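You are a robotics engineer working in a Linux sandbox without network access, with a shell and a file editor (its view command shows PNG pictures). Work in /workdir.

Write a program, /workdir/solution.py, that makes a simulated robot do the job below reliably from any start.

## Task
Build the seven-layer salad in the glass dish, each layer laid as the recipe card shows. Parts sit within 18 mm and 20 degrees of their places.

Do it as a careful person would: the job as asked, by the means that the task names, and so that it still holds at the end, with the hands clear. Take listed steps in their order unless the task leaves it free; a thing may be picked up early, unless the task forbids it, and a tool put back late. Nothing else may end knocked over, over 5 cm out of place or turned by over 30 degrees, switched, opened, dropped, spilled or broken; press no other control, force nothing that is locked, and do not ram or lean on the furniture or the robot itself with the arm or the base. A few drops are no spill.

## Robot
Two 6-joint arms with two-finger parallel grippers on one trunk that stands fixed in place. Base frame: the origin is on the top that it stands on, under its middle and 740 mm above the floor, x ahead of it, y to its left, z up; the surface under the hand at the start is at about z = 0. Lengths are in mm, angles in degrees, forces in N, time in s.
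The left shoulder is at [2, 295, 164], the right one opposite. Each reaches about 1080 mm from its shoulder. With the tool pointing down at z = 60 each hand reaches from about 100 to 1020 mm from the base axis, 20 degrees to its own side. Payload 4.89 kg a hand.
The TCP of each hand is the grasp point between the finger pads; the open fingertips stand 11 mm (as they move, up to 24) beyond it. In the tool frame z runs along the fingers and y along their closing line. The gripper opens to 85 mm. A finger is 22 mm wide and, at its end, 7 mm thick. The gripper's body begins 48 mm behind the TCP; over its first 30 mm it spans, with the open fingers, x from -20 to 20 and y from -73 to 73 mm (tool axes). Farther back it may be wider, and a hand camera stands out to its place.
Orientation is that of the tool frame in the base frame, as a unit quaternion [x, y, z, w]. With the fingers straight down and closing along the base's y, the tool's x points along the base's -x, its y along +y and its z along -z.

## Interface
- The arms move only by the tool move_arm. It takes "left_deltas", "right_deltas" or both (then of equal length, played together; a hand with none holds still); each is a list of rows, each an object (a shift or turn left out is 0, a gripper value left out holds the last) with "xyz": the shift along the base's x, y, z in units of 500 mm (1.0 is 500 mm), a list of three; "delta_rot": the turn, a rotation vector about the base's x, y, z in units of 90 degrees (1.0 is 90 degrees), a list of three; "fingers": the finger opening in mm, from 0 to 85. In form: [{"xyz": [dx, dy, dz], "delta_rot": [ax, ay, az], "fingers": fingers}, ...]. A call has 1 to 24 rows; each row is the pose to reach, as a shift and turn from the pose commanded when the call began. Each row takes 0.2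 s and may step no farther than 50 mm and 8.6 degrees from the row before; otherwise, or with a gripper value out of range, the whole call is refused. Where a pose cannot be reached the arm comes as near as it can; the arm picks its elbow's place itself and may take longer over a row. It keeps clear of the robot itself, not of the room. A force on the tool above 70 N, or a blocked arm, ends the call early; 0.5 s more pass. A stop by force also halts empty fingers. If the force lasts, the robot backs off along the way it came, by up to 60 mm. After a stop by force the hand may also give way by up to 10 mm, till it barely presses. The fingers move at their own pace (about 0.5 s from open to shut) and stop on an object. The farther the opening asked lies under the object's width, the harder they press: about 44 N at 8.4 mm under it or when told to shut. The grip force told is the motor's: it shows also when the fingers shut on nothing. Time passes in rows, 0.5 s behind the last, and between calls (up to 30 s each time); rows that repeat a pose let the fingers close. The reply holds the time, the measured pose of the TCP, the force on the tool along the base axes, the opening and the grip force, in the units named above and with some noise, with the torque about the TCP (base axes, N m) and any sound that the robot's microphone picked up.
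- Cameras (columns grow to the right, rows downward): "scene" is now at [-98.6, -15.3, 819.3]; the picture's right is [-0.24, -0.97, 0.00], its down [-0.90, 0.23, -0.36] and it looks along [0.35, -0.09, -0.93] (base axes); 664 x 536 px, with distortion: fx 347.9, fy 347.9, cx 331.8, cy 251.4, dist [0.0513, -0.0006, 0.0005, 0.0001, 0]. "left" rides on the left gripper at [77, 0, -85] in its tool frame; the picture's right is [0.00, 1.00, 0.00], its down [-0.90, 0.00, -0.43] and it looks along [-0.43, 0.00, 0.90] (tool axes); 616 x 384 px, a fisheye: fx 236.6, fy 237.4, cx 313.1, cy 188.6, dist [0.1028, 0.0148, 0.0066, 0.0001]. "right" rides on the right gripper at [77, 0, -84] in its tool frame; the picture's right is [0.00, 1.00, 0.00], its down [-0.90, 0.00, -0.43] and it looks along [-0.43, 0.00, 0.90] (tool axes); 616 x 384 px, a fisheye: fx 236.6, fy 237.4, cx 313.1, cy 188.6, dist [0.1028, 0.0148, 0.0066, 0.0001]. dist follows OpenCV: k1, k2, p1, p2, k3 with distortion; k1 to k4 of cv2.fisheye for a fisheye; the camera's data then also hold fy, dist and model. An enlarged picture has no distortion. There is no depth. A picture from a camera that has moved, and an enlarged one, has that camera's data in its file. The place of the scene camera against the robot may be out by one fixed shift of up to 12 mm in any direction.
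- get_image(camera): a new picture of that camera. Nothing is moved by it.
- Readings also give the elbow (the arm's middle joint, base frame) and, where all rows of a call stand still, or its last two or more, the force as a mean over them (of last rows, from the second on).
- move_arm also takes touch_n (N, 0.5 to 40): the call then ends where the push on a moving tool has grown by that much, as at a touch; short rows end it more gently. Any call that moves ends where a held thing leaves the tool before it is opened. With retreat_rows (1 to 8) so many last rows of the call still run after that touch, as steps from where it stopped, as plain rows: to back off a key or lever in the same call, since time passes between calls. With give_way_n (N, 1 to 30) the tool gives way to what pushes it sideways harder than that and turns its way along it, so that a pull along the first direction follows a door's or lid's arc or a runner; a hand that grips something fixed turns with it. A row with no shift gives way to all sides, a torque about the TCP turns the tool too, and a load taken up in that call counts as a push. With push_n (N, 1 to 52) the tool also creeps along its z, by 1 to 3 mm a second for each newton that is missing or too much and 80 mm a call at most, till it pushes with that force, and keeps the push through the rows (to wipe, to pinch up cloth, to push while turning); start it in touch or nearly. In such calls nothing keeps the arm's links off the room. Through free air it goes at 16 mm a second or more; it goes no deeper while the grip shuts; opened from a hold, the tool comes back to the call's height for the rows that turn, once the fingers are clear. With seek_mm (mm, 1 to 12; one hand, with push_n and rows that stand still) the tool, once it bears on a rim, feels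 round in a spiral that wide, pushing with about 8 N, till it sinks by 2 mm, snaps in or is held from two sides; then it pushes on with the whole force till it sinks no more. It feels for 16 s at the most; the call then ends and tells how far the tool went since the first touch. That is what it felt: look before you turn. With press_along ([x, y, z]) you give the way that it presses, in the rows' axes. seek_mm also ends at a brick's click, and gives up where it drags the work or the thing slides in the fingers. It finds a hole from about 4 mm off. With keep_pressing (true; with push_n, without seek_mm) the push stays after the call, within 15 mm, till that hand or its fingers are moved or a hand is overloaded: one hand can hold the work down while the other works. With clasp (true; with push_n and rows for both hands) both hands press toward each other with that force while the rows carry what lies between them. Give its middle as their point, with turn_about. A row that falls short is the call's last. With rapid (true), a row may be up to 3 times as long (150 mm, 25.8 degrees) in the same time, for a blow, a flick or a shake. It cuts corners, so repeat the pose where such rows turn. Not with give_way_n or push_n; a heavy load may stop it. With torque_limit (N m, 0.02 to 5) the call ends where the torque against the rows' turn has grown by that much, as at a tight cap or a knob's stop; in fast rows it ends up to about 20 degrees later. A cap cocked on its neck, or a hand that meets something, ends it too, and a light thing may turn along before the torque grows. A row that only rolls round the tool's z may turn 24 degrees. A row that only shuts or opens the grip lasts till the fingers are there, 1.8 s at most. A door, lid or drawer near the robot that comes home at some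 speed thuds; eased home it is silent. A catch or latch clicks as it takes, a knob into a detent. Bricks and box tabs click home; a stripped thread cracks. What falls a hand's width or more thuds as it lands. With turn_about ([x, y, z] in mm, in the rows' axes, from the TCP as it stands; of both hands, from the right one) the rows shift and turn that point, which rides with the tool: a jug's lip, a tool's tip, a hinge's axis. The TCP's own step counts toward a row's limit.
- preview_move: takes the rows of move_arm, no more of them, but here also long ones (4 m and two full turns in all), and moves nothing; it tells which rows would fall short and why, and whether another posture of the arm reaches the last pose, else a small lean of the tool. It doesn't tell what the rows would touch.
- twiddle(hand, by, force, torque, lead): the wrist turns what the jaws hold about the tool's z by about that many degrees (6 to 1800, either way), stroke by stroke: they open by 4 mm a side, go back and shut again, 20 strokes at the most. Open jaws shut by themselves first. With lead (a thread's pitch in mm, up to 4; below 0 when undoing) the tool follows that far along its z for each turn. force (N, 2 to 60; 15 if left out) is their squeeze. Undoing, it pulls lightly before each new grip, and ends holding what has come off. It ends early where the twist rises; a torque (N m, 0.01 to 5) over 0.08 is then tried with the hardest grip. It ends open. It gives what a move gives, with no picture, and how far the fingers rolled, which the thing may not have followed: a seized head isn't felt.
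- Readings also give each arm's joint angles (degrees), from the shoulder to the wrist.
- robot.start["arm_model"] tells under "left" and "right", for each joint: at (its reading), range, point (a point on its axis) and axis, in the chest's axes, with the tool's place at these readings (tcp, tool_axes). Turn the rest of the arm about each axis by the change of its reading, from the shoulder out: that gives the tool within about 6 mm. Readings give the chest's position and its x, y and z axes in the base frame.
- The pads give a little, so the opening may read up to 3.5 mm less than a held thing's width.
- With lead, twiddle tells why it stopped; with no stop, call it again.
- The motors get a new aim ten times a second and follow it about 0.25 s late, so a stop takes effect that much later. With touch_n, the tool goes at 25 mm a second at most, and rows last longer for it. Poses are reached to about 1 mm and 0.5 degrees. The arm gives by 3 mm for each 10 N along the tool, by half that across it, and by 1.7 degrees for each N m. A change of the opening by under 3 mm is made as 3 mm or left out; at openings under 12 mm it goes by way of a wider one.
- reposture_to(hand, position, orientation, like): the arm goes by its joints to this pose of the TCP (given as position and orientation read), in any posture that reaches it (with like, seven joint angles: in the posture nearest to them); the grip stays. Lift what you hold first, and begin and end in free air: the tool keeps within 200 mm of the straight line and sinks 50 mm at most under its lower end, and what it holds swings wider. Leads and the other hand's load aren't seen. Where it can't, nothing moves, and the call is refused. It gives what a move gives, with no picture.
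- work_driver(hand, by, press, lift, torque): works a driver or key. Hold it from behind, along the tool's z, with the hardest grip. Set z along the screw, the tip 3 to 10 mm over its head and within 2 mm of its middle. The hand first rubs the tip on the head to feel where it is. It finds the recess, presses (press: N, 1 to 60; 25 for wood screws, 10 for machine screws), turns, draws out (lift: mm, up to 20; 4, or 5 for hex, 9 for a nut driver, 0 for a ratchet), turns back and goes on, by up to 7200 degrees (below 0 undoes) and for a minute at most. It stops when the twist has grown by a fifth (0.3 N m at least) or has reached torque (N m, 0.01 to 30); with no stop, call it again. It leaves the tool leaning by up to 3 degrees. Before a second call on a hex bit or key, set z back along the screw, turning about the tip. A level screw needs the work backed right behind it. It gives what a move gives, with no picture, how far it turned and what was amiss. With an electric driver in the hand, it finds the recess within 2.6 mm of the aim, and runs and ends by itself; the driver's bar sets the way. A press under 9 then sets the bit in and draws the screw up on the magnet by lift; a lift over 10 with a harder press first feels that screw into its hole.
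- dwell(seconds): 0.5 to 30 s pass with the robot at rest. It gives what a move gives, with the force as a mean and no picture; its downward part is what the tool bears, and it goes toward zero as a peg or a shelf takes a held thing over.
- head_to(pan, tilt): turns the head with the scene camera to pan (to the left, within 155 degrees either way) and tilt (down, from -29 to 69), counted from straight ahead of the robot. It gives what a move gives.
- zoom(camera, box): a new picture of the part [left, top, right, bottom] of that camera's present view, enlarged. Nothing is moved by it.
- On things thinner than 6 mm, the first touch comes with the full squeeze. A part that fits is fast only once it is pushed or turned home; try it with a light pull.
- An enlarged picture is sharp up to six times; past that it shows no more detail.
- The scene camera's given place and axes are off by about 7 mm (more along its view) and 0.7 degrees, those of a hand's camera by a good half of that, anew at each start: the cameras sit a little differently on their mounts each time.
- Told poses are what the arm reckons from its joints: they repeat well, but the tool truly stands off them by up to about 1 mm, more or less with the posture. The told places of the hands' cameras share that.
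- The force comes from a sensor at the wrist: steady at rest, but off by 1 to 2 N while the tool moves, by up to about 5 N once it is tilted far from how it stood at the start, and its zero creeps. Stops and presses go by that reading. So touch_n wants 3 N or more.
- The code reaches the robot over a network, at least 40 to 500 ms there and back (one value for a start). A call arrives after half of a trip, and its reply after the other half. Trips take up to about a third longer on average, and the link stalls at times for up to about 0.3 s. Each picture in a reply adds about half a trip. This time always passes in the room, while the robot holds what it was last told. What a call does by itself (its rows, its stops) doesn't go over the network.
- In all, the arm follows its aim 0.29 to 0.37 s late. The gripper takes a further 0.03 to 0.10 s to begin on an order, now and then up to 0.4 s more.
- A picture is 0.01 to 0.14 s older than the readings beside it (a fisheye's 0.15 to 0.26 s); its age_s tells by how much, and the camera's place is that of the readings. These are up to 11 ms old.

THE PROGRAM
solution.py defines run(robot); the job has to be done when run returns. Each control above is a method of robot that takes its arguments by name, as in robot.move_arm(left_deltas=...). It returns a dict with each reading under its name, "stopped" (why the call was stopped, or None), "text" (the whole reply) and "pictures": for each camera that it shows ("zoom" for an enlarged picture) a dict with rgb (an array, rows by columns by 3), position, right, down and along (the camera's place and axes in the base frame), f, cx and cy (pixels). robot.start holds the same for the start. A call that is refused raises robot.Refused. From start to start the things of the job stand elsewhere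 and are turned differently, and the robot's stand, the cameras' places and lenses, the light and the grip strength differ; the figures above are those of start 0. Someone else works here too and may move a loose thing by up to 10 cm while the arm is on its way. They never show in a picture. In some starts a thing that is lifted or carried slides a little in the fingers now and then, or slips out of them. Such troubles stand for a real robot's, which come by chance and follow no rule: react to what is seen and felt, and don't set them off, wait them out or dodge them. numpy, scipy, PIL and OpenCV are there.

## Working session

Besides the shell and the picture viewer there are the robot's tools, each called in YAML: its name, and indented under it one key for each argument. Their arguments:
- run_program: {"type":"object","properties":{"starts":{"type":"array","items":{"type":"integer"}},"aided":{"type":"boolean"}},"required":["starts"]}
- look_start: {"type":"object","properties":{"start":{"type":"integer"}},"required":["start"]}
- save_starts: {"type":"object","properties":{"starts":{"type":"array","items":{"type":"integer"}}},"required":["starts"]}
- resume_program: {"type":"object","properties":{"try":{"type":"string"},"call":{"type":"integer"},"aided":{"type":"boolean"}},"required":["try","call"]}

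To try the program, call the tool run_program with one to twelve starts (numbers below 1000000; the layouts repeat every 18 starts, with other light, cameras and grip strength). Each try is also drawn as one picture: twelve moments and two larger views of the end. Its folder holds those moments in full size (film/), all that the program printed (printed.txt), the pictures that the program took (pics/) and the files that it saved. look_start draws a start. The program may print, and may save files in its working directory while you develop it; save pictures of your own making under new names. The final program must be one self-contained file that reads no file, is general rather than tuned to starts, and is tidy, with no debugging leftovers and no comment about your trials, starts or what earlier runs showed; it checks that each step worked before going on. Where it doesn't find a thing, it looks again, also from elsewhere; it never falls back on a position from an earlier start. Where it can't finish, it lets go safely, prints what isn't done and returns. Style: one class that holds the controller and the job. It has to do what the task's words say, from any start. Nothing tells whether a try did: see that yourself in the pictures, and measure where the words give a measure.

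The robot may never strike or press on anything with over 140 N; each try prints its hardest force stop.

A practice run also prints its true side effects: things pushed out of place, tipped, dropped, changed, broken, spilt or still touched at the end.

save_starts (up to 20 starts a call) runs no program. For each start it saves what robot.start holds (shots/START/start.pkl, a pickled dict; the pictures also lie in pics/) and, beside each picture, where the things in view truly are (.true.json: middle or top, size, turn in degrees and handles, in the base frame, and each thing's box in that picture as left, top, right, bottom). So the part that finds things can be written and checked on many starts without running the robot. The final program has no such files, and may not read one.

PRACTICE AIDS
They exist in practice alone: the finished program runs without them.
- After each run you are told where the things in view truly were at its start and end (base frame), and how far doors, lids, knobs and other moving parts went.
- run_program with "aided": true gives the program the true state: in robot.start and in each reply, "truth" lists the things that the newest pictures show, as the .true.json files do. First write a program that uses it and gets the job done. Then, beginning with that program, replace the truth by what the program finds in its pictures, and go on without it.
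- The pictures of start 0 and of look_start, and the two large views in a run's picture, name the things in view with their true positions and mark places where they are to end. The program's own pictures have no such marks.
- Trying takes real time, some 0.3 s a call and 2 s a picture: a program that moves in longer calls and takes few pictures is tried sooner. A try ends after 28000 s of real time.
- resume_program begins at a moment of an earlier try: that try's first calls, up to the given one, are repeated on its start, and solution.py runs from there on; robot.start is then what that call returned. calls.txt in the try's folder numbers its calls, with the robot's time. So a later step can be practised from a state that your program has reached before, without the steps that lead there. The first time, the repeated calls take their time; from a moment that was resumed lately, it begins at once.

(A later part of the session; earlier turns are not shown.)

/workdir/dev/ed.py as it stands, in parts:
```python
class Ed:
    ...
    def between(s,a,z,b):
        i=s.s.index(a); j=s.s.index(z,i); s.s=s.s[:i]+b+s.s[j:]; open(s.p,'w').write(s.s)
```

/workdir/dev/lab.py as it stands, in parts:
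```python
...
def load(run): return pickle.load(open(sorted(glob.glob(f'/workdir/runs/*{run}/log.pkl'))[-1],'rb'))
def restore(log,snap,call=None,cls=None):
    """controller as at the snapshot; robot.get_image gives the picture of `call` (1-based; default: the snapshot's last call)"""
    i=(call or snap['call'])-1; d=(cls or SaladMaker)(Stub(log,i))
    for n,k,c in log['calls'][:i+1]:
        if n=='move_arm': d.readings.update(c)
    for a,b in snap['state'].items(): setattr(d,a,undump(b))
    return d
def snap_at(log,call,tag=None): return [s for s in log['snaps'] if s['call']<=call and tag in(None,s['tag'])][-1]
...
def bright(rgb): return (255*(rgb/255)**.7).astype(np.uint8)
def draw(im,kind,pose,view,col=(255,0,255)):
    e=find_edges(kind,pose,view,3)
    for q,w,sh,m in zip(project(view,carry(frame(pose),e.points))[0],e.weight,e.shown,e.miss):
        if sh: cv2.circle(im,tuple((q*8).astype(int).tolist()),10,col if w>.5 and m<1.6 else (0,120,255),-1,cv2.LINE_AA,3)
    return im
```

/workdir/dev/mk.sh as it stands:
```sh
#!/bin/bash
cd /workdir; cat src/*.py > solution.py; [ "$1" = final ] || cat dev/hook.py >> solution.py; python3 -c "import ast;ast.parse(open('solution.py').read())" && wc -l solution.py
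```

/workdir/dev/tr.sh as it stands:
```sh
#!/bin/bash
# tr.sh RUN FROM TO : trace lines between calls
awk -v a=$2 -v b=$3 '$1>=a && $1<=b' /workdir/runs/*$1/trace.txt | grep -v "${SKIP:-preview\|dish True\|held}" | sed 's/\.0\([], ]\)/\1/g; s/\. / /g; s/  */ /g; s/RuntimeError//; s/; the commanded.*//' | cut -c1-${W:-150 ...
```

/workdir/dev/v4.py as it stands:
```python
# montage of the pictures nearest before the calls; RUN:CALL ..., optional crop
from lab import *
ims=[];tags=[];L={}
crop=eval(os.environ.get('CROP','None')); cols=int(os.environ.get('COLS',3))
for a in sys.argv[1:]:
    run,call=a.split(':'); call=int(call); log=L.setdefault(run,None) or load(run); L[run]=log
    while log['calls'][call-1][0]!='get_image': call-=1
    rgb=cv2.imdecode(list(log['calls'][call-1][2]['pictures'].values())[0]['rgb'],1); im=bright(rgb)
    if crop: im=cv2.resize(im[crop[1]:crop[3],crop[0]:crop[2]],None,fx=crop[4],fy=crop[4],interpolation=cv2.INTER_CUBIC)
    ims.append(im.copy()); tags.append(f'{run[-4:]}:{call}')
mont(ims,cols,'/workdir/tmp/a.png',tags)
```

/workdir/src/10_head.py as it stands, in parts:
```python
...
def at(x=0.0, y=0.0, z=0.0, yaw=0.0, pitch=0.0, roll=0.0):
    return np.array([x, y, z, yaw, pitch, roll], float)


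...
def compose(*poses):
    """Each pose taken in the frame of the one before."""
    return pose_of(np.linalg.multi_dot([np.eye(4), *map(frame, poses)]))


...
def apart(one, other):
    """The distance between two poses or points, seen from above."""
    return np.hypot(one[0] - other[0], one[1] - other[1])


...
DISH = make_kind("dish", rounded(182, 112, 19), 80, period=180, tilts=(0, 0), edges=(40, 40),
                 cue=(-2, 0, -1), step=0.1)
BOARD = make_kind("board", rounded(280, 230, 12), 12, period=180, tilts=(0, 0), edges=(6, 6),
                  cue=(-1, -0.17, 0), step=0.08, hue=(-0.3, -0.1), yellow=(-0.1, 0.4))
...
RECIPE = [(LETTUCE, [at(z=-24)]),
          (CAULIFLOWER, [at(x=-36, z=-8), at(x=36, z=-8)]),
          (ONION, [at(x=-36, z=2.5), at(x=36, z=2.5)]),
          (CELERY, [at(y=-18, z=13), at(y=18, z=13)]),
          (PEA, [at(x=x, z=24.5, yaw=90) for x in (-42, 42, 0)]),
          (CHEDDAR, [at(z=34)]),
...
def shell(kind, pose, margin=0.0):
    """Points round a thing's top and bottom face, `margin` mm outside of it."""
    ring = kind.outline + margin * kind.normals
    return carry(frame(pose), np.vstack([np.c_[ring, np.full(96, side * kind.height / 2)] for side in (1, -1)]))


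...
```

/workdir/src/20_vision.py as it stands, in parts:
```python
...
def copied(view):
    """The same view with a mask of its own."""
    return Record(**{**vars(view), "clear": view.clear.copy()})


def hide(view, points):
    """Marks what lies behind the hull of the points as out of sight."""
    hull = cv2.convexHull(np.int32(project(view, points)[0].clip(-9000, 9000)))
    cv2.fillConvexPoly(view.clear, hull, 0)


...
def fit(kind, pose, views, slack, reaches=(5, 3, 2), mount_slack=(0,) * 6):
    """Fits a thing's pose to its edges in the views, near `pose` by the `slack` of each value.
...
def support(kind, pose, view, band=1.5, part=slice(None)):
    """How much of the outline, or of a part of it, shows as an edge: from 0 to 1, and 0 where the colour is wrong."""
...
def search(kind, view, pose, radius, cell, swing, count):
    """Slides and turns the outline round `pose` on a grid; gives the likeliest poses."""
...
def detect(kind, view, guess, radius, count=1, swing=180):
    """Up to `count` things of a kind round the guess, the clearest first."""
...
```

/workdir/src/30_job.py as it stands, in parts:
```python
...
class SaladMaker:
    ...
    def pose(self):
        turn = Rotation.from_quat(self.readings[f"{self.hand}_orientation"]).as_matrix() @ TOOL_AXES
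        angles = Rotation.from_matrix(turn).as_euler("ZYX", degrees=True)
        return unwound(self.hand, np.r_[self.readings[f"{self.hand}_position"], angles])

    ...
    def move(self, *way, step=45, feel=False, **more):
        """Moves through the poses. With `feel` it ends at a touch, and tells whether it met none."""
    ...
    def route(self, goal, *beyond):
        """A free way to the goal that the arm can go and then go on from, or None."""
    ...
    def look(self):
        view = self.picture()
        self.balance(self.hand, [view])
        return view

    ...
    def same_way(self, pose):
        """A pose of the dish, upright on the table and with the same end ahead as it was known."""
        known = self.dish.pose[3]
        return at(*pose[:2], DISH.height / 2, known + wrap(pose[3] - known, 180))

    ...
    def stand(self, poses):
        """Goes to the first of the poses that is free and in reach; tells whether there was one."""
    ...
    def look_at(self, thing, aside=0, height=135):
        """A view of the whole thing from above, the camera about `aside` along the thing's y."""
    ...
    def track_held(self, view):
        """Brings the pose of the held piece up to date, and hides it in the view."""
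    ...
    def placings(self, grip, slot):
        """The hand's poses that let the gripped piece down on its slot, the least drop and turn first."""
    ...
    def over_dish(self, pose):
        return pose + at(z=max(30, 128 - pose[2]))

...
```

View /workdir/tmp/a.png

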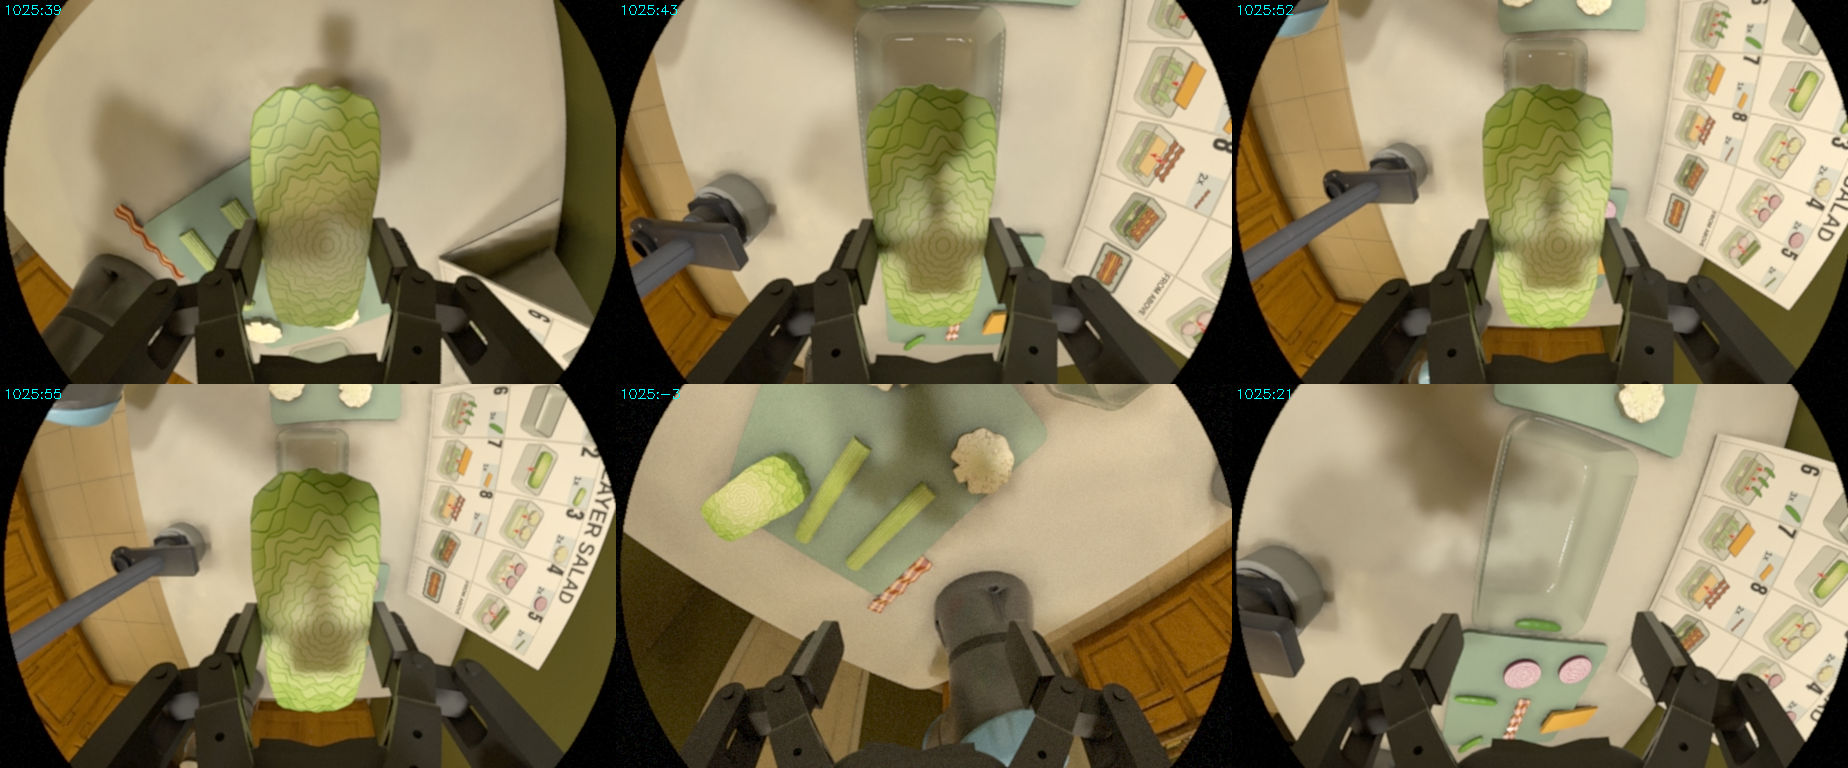

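```bash
cd /workdir/runs; python3 - <<'E'
import glob,re,collections
D=collections.defaultdict(list)
for f in sorted(glob.glob('01[58]_*/trace.txt')):
    kind=None;held=False
    for l in open(f):
        m=re.search(r'== (\w+)',l)
        if m: kind=m[1]; n=0
        m=re.search(r'dish (True|False) sup ([\d.]+)',l)
        if m: D[kind,min(n,1)].append(float(m[2])); n+=1
for k,v in D.items(): print(k,' '.join('%.2f'%x for x in sorted(v)[:16]),len(v))
E
cd ../dev; W=200 ./tr.sh 018_start1033 0 900 | grep -n -B6 -A8 "no free grip" | cut -c1-200 | head -70
```

```text
('lettuce', 0) 0.42 0.46 0.60 0.68 0.75 0.76 0.76 0.78 0.79 0.80 0.80 0.81 0.82 0.84 0.85 0.88 17
('lettuce', 1) 0.37 0.38 0.39 0.42 0.43 0.44 0.50 0.50 0.55 0.63 0.64 0.77 0.83 0.84 0.87 0.93 26
('cauliflower', 0) 0.73 0.78 0.79 0.84 0.86 0.88 0.89 0.89 0.89 0.92 0.97 0.97 0.97 0.98 0.98 0.99 30
('cauliflower', 1) 0.70 0.76 0.79 0.82 0.82 0.83 0.85 0.86 0.89 0.91 0.91 0.95 0.96 0.96 0.96 0.96 30
('onion', 0) 0.71 0.73 0.75 0.77 0.79 0.82 0.84 0.92 0.94 0.96 0.97 0.97 0.97 0.97 0.97 0.98 30
('onion', 1) 0.75 0.77 0.79 0.80 0.81 0.81 0.86 0.88 0.93 0.94 0.95 0.95 0.95 0.95 0.95 0.95 30
('celery', 0) 0.79 0.84 0.84 0.87 0.90 0.91 0.91 0.92 0.92 0.93 0.93 0.93 0.94 0.95 0.95 0.95 30
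('celery', 1) 0.82 0.83 0.83 0.83 0.84 0.87 0.88 0.89 0.89 0.93 0.93 0.93 0.93 0.94 0.94 0.94 31
('pea', 0) 0.69 0.74 0.76 0.77 0.78 0.80 0.83 0.84 0.86 0.89 0.90 0.93 0.93 0.93 0.93 0.93 42
('pea', 1) 0.70 0.75 0.78 0.79 0.80 0.81 0.84 0.85 0.85 0.86 0.86 0.88 0.90 0.90 0.91 0.91 43
('cheddar', 0) 0.45 0.69 0.74 0.75 0.75 0.76 0.76 0.77 0.78 0.80 0.85 0.89 0.94 13
('cheddar', 1) 0.68 0.88 0.90 0.90 0.92 0.93 0.94 0.96 0.98 0.99 0.99 0.99 1.00 1.00 14
('bacon', 0) 0.82 0.84 0.91 0.91 0.92 0.92 0.92 0.93 0.93 0.94 0.94 0.94 0.95 0.96 0.96 0.96 32
('bacon', 1) 0.77 0.79 0.87 0.89 0.90 0.91 0.91 0.92 0.92 0.93 0.93 0.93 0.94 0.94 0.95 0.96 32
83- 418 469 == bacon left [ 271.1 -454.3 13 5.4 -3.2 22.9]
84- 427 477 inspect True at [ 273.2 -459 11.8 6.3 -2.9 26.9] ERR [ 1.2 1 -0.2] yaw -0.7 tilt 27/26
85- 427 477 plan4 none 0.4s
86- 427 477 SHOVE False bacon [ 273.2 -459 11.8 6.3] by [0 0 0 0.] ERR [ 1.2 1 -0.2] yaw -0.7 tilt 27/26
87- 427 477 plan1.5 none 0.4s
88- 427 477 plan0 none 0.4s
89: 427 477 SETBACK ('the left hand has no free grip on the bacon')
90- 427 477 == bacon left [ 273.2 -459 11.8 6.3 -2.9 26.9]
91- 433 485 inspect True at [ 273.5 -459.1 11.7 6.2 -2.8 26.4] ERR [ 1.5 0.9 -0.3] yaw -0.8 tilt 27/26
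92- 433 485 plan4 none 0.4s
93- 433 485 SHOVE False bacon [ 273.5 -459.1 11.7 6.2] by [0 0 0 0.] ERR [ 1.5 0.9 -0.3] yaw -0.8 tilt 27/26
94- 433 485 plan1.5 none 0.4s
95- 433 485 plan0 none 0.4s
96: 433 485 SETBACK ('the left hand has no free grip on the bacon')
97- 437 498 == bacon right [ 273.5 -459.1 11.7 6.2 -2.8 26.4]
98- 443 503 inspect True at [ 273.2 -458.7 10.7 6.2 -2.6 25 ] ERR [ 1.2 1.3 -1.3] yaw -0.8 tilt 25/26
99- 453 503 plan4 [ 273.3 -469.3 33.3 -173.8 2.6 -25 ] hold [ -0 0 -24.9 180 0 0 ] open 33 0.5s
100- 459 517 fingers 16.5-> 20.1 9.2 [0, 0.2, 1.7] z 33.5
101- 473 534 fingers 25.5-> 25.5 0 [-0.3, 0.4, 1.1] z 107.8
102- 478 538 laid [ 0.6 -19.1 -0.8] ERR [1.1 0.2 0 ] yaw -0.1 tilt 0/0
103- 478 538 laid [ -2 19.6 179.7] ERR [-0.6 -0.3 0 ] yaw -0.6 tilt 0/0
```

```bash
cd /workdir/dev; W=200 ./tr.sh 018_start1030 0 900 | grep -n -B6 -A8 "no free grip" | cut -c1-200 | head -60; cat rs.py; cat pv.py; cat ev.sh
```

```text
63- 325 426 == pea pod right [ 238.8 -504.7 17.5 151.9 0 -0 ]
64- 331 431 inspect True at [ 238.2 -504.4 17.5 152.3 0 -0 ] ERR [ 0.2 -0.4 -0.5] yaw -0.7 tilt 0/0
65- 343 431 plan4 none 0.8s
66- 343 431 SHOVE False pea pod [ 238.2 -504.4 17.5 152.3] by [0 0 0 0.] ERR [ 0.2 -0.4 -0.5] yaw -0.7 tilt 0/0
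67- 355 431 plan1.5 none 0.9s
68- 367 431 plan0 none 0.9s
69: 367 431 SETBACK ('the right hand has no free grip on the pea pod')
70- 374 458 == pea pod left [ 238.2 -504.4 17.5 152.3 0 -0 ]
71- 389 468 inspect True at [ 238.9 -504.4 17.5 152.4 0 -0 ] ERR [ 0.9 -0.4 -0.5] yaw -0.6 tilt 0/0
72- 407 468 plan4 [ 226.2 -497.7 40.5 152.4 12 0 ] hold [ -9.3 -0 -25.5 0 -12 -0 ] open 35 0.6s
73- 414 495 fingers 8.9-> 15.2 17.6 [0.3, -0.7, -1] z 41.0
74- 428 516 fingers 20.4-> 20.1 0.2 [-0.3, -0.7, -0.5] z 88.0
75- 433 520 laid [-42 0.2 90 ] ERR [1.2 0.1 0.5] yaw 0.3 tilt 0/0
76- 433 520 laid [43.3 0 90.2] ERR [ 1.5 -0.1 0.5] yaw -0.4 tilt 0/0
77- 433 520 laid [ 0.8 0.5 90.5] ERR [ 1 -0.5 0.5] yaw -0.1 tilt 0/0
# rs.py RUN CALL [script] : builds solution.py that resumes from the snapshot at or before CALL
from lab import *
import base64
log=load(sys.argv[1]); sn=snap_at(log,int(sys.argv[2])); d=restore(log,sn)
rd={k:v for k,v in d.readings.items() if k.startswith(('left_','right_'))}
blob=base64.b64encode(pickle.dumps((sn['state'],rd))).decode()
body=open(sys.argv[3]).read() if len(sys.argv)>3 else 'def test(d,robot):\n    Dev.clear_table=lambda s:None; d.build()\n'
os.system('/workdir/dev/mk.sh')
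open('/workdir/solution.py','a').write(f'''
import base64
KINDS={{k.name:k for k in (LETTUCE,CAULIFLOWER,ONION,CELERY,PEA,CHEDDAR,BACON,DISH,BOARD,CARD)}}
def undump(o):
    if isinstance(o,list): return [undump(x) for x in o]
    if isinstance(o,dict) and '_kind' in o: return KINDS[o['_kind']]
    if isinstance(o,dict) and '_rec' in o: return Record(**{{a:undump(b) for a,b in o['_rec'].items()}})
    return o
{body}
def run(robot):
    spy=Spy(robot); d=spy.d=Dev(spy); spy.inhand=None; d.snaps=[]
    state,rd=pickle.loads(base64.b64decode("{blob}")); d.readings.update(rd); d.dish_lost=False
    for a,b in state.items(): setattr(d,a,undump(b))
    for p in d.laid: p.slot=next(s for k,S in RECIPE for s in S if k is p.kind and np.allclose(s,p.slot))
    try: test(d,spy)
    except Exception: spy.log(traceback.format_exc()); print(traceback.format_exc()[-900:])
    finally:
        pickle.dump(dict(calls=spy.calls,snaps=d.snaps,start={{**{{k:v for k,v in robot.start.items() if k!='pictures'}},**rd}}),open('log.pkl','wb')); open('trace.txt','w').write('\\n'.join(spy.lines)+'\\n')
''')
print('resume at call',sn['call'],sn['tag'])
from lab import *
log=load(sys.argv[1]); a,b=map(int,sys.argv[2:4]); rd=dict(log['start'])
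for i,(n,k,c) in enumerate(log['calls'],1):
    if n=='move_arm': rd.update(c)
    if n=='preview_move' and a<=i<=b:
        h=list(k)[0][:-7]; d=SaladMaker(Stub(log,0)); d.readings=rd; d.hand=h; now=d.pose(); P=[]
        for r in k[h+'_deltas']:
            M=frame(now); M[:3,:3]=Rotation.from_rotvec(np.array(r['delta_rot'])*90,degrees=True).as_matrix()@M[:3,:3]; M[:3,3]+=np.array(r['xyz'])*500; P.append(unwound(h,pose_of(M))[:4].round().astype(int).tolist())
        t=c['text']; import re; m=re.search(r'short: row ([\d, ]+)\(row (\d+): ([^)]*)',t)
        print(i,h,'from',now[:4].round(), 'OK' if not m else f"rows {m[1]} at {P[int(m[2])-1]} {m[3][:70]}", 'end',P[-1])
#!/bin/bash
# events of runs
for d in "$@"; do echo "--- $d"; grep "SETBACK\|MOVED\|SLIDE\|STRAY\|not in place\|SWEEP\|SHOVE\|sound\|Traceback" /workdir/runs/*$d/trace.txt | sed 's/RuntimeError//; s/\.0\([],]\)/\1/g; s/  */ /g' | cut -c1-170; done
```

```bash
cd /workdir/dev; cat ed.py; cat > /workdir/tmp/t1.py <<'E'
import sys; sys.path.insert(0,'/workdir/dev')
from lab import *
log=load('018_start1025')
for i,(n,k,c) in enumerate(log['calls'][55:70],56): print(i,n)
sn=snap_at(log,55)
for call in [i for i,(n,k,c) in enumerate(log['calls'],1) if n=='get_image' and 60<i<70]:
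    d=restore(log,sn,call); d.held=None; v=d.look()
    print(call,d.pose(),[(x.pose,round(x.score,2)) for x in detect(DISH,v,at(120,100,40),260)])
E
python3 /workdir/tmp/t1.py
```

```text
class Ed:
    def __init__(s,p): s.p='/workdir/'+p; s.s=open(s.p).read()
    def __call__(s,a,b):
        assert s.s.count(a)==1,(s.s.count(a),a)
        s.s=s.s.replace(a,b); open(s.p,'w').write(s.s)
    def between(s,a,z,b):
        i=s.s.index(a); j=s.s.index(z,i); s.s=s.s[:i]+b+s.s[j:]; open(s.p,'w').write(s.s)
56 preview_move
57 move_arm
58 move_arm
59 move_arm
60 move_arm
61 move_arm
62 move_arm
63 preview_move
64 move_arm
65 get_image
66 preview_move
67 move_arm
68 get_image
69 preview_move
70 move_arm
65 [119.9 101.2 270.1  -0.3  -0.2   0. ] [(array([231.8, 366.6,  13.8, -86.3,   0. ,   0. ]), 0.77)]
68 [468.7 481.2 135.3  65.    0.3  -0.1] []
```

```bash
cd /workdir/dev; cat > /workdir/tmp/t1.py <<'E'
import sys; sys.path.insert(0,'/workdir/dev')
from lab import *
log=load('018_start1025')
sn=snap_at(log,55)
d=restore(log,sn,65); d.held=None; v=d.look()
im=bright(d.robot.rgb)
for p in search(DISH,v,at(120,100,40),260,2.5,180,4):
    q=fit(DISH,p,[v],DISH.slack,(7.5,6,4,2.5)); r=fit(DISH,p,[v],at(20,20,yaw=20),(7.5,6,4,2.5)); print(p,q,round(support(DISH,q,v),2),r,round(support(DISH,r,v),2)); draw(im,DISH,q,v)
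r=fit(DISH,at(281,115,40,-90),[v],at(20,20,yaw=20)); print(r,support(DISH,r,v)); draw(im,DISH,r,v,(0,255,0))
cv2.imwrite('/workdir/tmp/a.png',cv2.resize(im[...,::-1],None,fx=2,fy=2))
E
python3 /workdir/tmp/t1.py
```

```text
[215.  337.5  40.  -84.7   0.    0. ] [231.8 366.6  13.8 -86.3   0.    0. ] 0.77 [221.1 335.5  40.  -86.    0.    0. ] 0.59
[ 217.5 -137.5   40.    84.7    0.     0. ] [ 211.7 -136.5   41.5   86.2    0.     0. ] 0.36 [ 212.9 -138.2   40.    86.2    0.     0. ] 0.36
[ 72.5 357.5  40.   26.5   0.    0. ] [ 75.3 358.1  41.4  29.9   0.    0. ] 0.28 [ 73.9 359.1  40.   27.    0.    0. ] 0.25
[30.  50.  40.  84.7  0.   0. ] [28.9 47.9 33.5 85.1  0.   0. ] 0.28 [30.1 50.3 40.  86.8  0.   0. ] 0.25
[281.  115.2  40.  -90.1   0.    0. ] 0.6338374581817267
```

View /workdir/tmp/a.png

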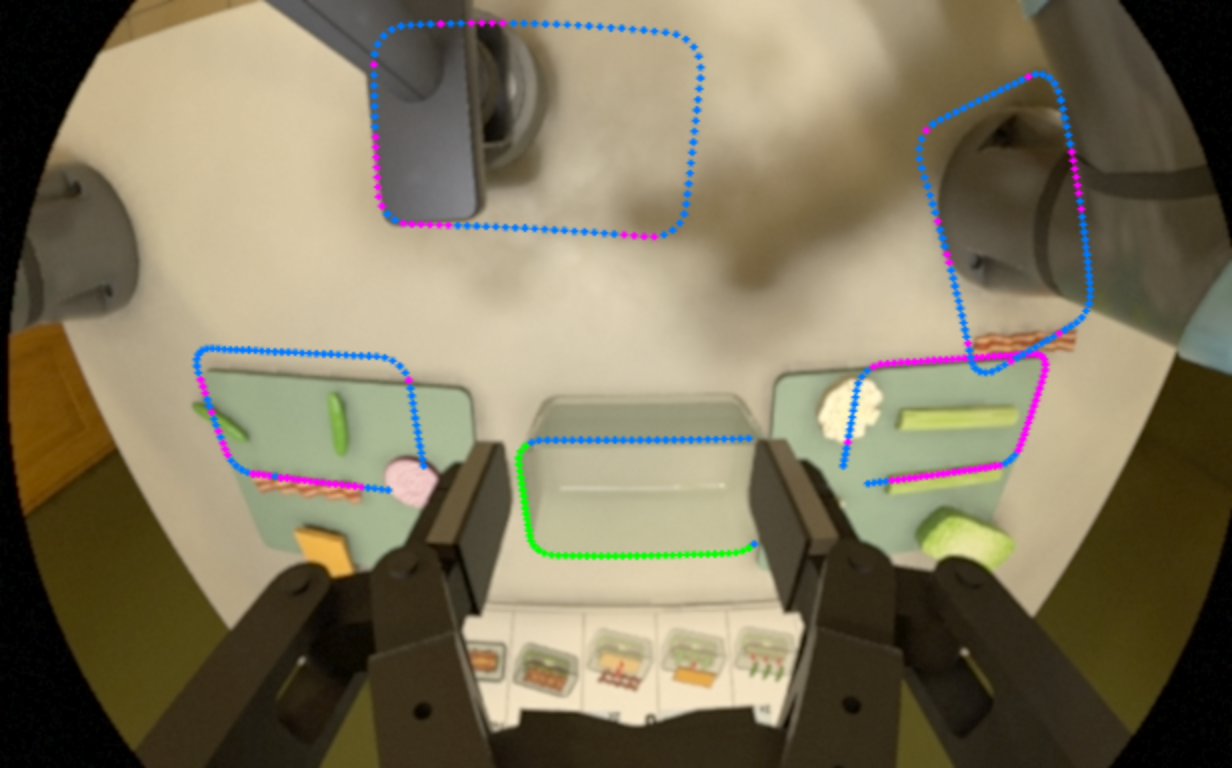

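```bash
cd /workdir/dev; cat > /workdir/tmp/e.py <<'E'
import sys; sys.path.insert(0,'/workdir/dev')
from ed import Ed
e=Ed('src/30_job.py')
e.between('    def track_dish(self, view):','    def track_held(self, view):','''    def beside_boards(self, view):
        """The view without the boards, whose corners look much like the dish's."""
        view = copied(view)
        for board in self.boards:
            hide(view, shell(BOARD, board.pose, 5))
        return view

    def track_dish(self, view):
        """Brings the dish's pose up to date; tells whether the view shows it clearly."""
        slack = at(20, 20, yaw=10)
        pose = fit(DISH, self.dish.pose, [view], slack, (4, 3, 2))
        options = [(support(DISH, pose, view), pose)]
        if options[0][0] < 0.75:
            view = self.beside_boards(view)
            poses = [fit(DISH, pose, [view], slack) for pose in search(DISH, view, self.dish.pose, 120, 2.5, 45, 3)]
            options += [(support(DISH, pose, view), pose) for pose in poses]
        score, pose = max(options, key=lambda option: option[0])
        if score >= 0.63:
            self.dish.pose = pose
        return score >= 0.63

    def find_dish(self, turned):
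        """A view of the dish's rim, from aside if a wide piece hides it; the hand is turned as in `turned`."""
        spots = [(0, 105), (0, 155), (80, 120), (-80, 120), (0, 205), (100, 220), (-100, 220), (0, 255)]
        wide = self.held and self.held.kind.length > 100 and self.held.kind.width > 50
        for aside, rise in spots[2 if wide else 0:]:
            known = self.dish.pose
            aim = compose(np.r_[known[:2], 80, turned[3:]], at(37, aside, rise))
            view = self.look() if self.stand([aim]) else self.look_at(self.dish, aside, rise + 85)
            if self.held:
                self.track_held(view)
            if self.track_dish(view) and apart(known, self.dish.pose) < 15:
                return view
        self.dish_lost = True
        raise RuntimeError("the dish is not where it was seen")

''')
e('''                    for dish in detect(DISH, view, at(x, y * side, 40), 260):
                        self.dish.pose, self.dish_lost = self.same_way(dish.pose), False
                        return
''','''                    for dish in detect(DISH, self.beside_boards(view), at(x, y * side, 40), 260):
                        if dish.score > 0.5 and abs(dish.pose[2] - 40) < 12:
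                            self.dish.pose, self.dish_lost = self.same_way(dish.pose), False
                            return
''')
e('''        self.searches = 0

''','''        self.searches = 0  # how many there have been since a piece was last taken

''')
e('''        self.held = grip
''','''        self.held, self.searches = grip, 0
''')
E
python3 /workdir/tmp/e.py; cat > /workdir/tmp/t1.py <<'E'
import sys; sys.path.insert(0,'/workdir/dev')
from lab import *
log=load('018_start1025')
sn=snap_at(log,55)
d=restore(log,sn,65); d.held=None; v=d.beside_boards(d.look())
print([(x.pose,round(x.score,2)) for x in detect(DISH,v,at(120,100,40),260,3)])
E
python3 /workdir/tmp/t1.py
cat > /workdir/tmp/s.py <<'E'
def test(d,robot):
    slot=RECIPE[0][1][0]
    d.move(d.pose()) 
    placing=next(p for p in d.placings(d.held,slot) if d.route(d.over_dish(p),p))
    true=d.dish.pose.copy()
    for aside,rise in [(80,120),(-80,120),(100,220),(-100,220),(70,105),(-70,105),(95,120),(-95,120)]:
        d.dish.pose=true.copy()
        d.stand([compose(np.r_[true[:2],80,placing[3:]],at(37,aside,rise))]); v=d.look(); d.track_held(v); robot.log(aside,rise); d.track_dish(v)
E
python3 rs.py 018_start1025 40 /workdir/tmp/s.py
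```

```text
[(array([280.5, 115.3,  40.5,  89.7,   0. ,   0. ]), 0.64), (array([-11.1,   7.2,  26. ,   0.3,   0. ,   0. ]), 0.51)]
1276 solution.py
resume at call 39 held
```

resume_program:
  try: "018_start1025"
  call: 39
  aided: true

```text
start 1025: the program ran to its end; ended at 85 s after 26 calls; force stops 0; side effects: salad iceberg1 is still touched; picture: runs/019_start1025/film.png
truly, at the start (base frame, mm): glass dish middle [281.0, 115.0, 40.0], turned -90.0 degrees; iceberg slab middle [411.0, 480.0, 22.0], turned 64.0 degrees; cauliflower slice middle [354.0, 280.0, 18.0], turned -106.0 degrees; cauliflower slice middle [237.0, 289.0, 18.0], turned 164.0 degrees; onion slice middle [395.0, -91.0, 17.0], turned -95.0 degrees; onion slice middle [311.0, -97.0, 17.0], turned 63.0 degrees; celery stick middle [323.0, 418.0, 18.0], turned -88.0 degrees; celery stick middle [253.0, 409.0, 18.0], turned -91.0 degrees; pea pod middle [251.0, -157.0, 18.0], turned -101.0 degrees; pea pod middle [248.0, -297.0, 18.0], turned -37.0 degrees; pea pod middle [320.0, -15.0, 6.0], turned -94.0 degrees; cheddar slice middle [437.0, -236.0, 15.0], turned -13.0 degrees; bacon rasher middle [324.0, -223.0, 16.0], turned -94.0 degrees; bacon rasher middle [182.0, 474.0, 4.0], turned 94.0 degrees; recipe card middle [595.0, 89.0, 133.0], turned -90.0 degrees; prep board middle [317.0, 369.0, 6.0], turned -87.0 degrees
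truly, at the end (base frame, mm): glass dish middle [281.0, 115.0, 40.0], turned -90.0 degrees; iceberg slab middle [187.0, 77.0, 178.0], turned 90.0 degrees; cauliflower slice middle [354.0, 280.0, 18.0], turned -106.0 degrees; cauliflower slice middle [237.0, 289.0, 18.0], turned 164.0 degrees; onion slice middle [395.0, -91.0, 17.0], turned -95.0 degrees; onion slice middle [311.0, -97.0, 17.0], turned 63.0 degrees; celery stick middle [323.0, 418.0, 18.0], turned -88.0 degrees; celery stick middle [253.0, 409.0, 18.0], turned -91.0 degrees; pea pod middle [251.0, -157.0, 18.0], turned -101.0 degrees; pea pod middle [248.0, -297.0, 18.0], turned -37.0 degrees; pea pod middle [320.0, -15.0, 6.0], turned -94.0 degrees; cheddar slice middle [437.0, -236.0, 15.0], turned -13.0 degrees; bacon rasher middle [324.0, -223.0, 16.0], turned -94.0 degrees; bacon rasher middle [182.0, 474.0, 4.0], turned 94.0 degrees; prep board middle [322.0, -177.0, 6.0], turned -95.0 degrees; prep board middle [317.0, 369.0, 6.0], turned -87.0 degrees
```

```bash
cd /workdir/dev; grep -v held ../runs/019_start1025/trace.txt | cut -c1-150; sed -i 's/dish.score > 0.5 and/dish.score > 0.55 and/' ../src/30_job.py; COLS=2 python3 v4.py 019_start1025:5 019_start1025:8 019_start1025:11 019_start1025:26
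```

```text
   5    67 80 120
   5    67   dish True sup 0.81 at [282.1 114.1  40.  -89.7   0.    0. ] ERR [ 1.1 -0.9  0. ] yaw 0.3 tilt 0/0
   8    69 -80 120
   8    69   dish True sup 0.84 at [282.  114.7  40.  -89.6   0.    0. ] ERR [ 1.  -0.3  0. ] yaw 0.4 tilt 0/0
  11    72 100 220
  11    72   dish True sup 0.88 at [282.7 114.2  40.  -90.    0.    0. ] ERR [ 1.7 -0.8  0. ] yaw -0.0 tilt 0/0
  14    74 -100 220
  14    74   dish True sup 0.91 at [282.4 115.   40.  -89.6   0.    0. ] ERR [ 1.4 -0.   0. ] yaw 0.4 tilt 0/0
  17    77 70 105
  17    77   dish True sup 0.74 at [281.8 113.8  40.  -89.7   0.    0. ] ERR [ 0.8 -1.2  0. ] yaw 0.3 tilt 0/0
  20    80 -70 105
  20    80   dish True sup 0.82 at [282.5 115.4  40.  -89.6   0.    0. ] ERR [1.5 0.4 0. ] yaw 0.4 tilt 0/0
  23    82 95 120
  23    82   dish True sup 0.79 at [282.1 114.   40.  -89.7   0.    0. ] ERR [ 1.1 -1.   0. ] yaw 0.3 tilt 0/0
  26    85 -95 120
  26    85   dish True sup 0.75 at [282.8 114.7  40.  -89.9   0.    0. ] ERR [ 1.8 -0.3  0. ] yaw 0.1 tilt 0/0
```

View /workdir/tmp/a.png

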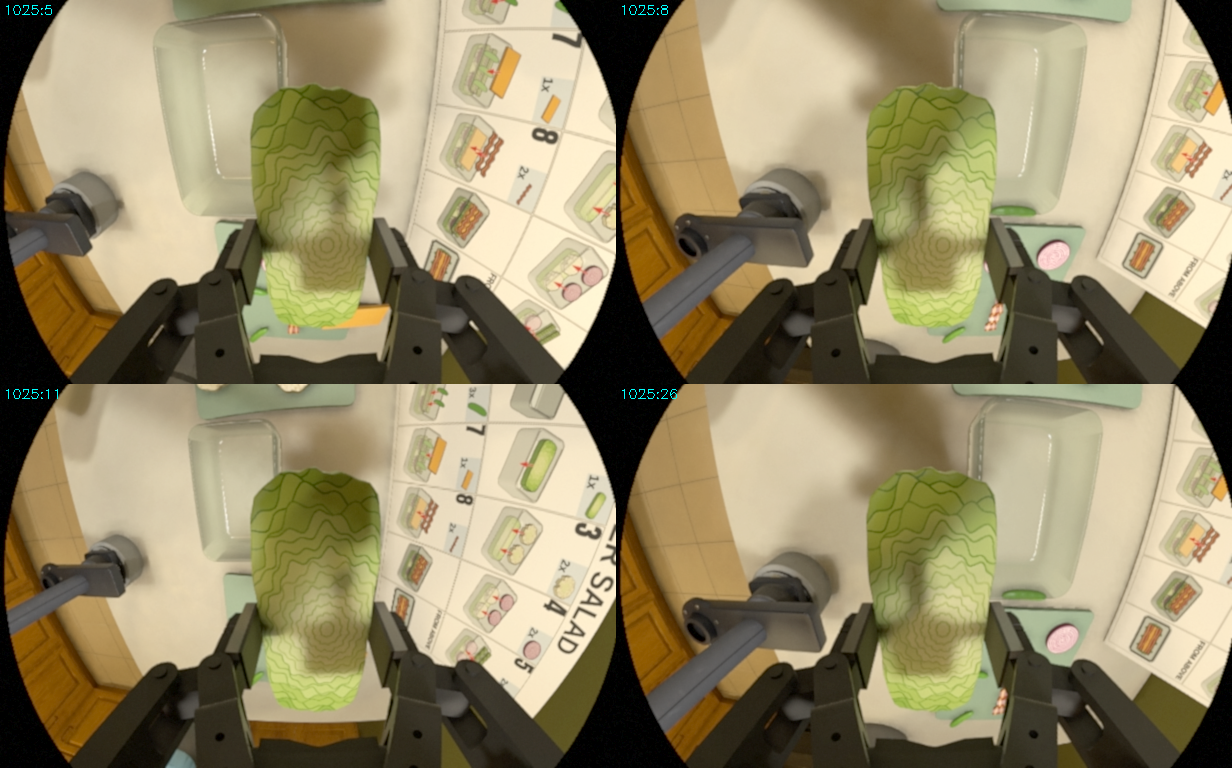

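```bash
cd /workdir; dev/mk.sh
```

```text
1276 solution.py
```

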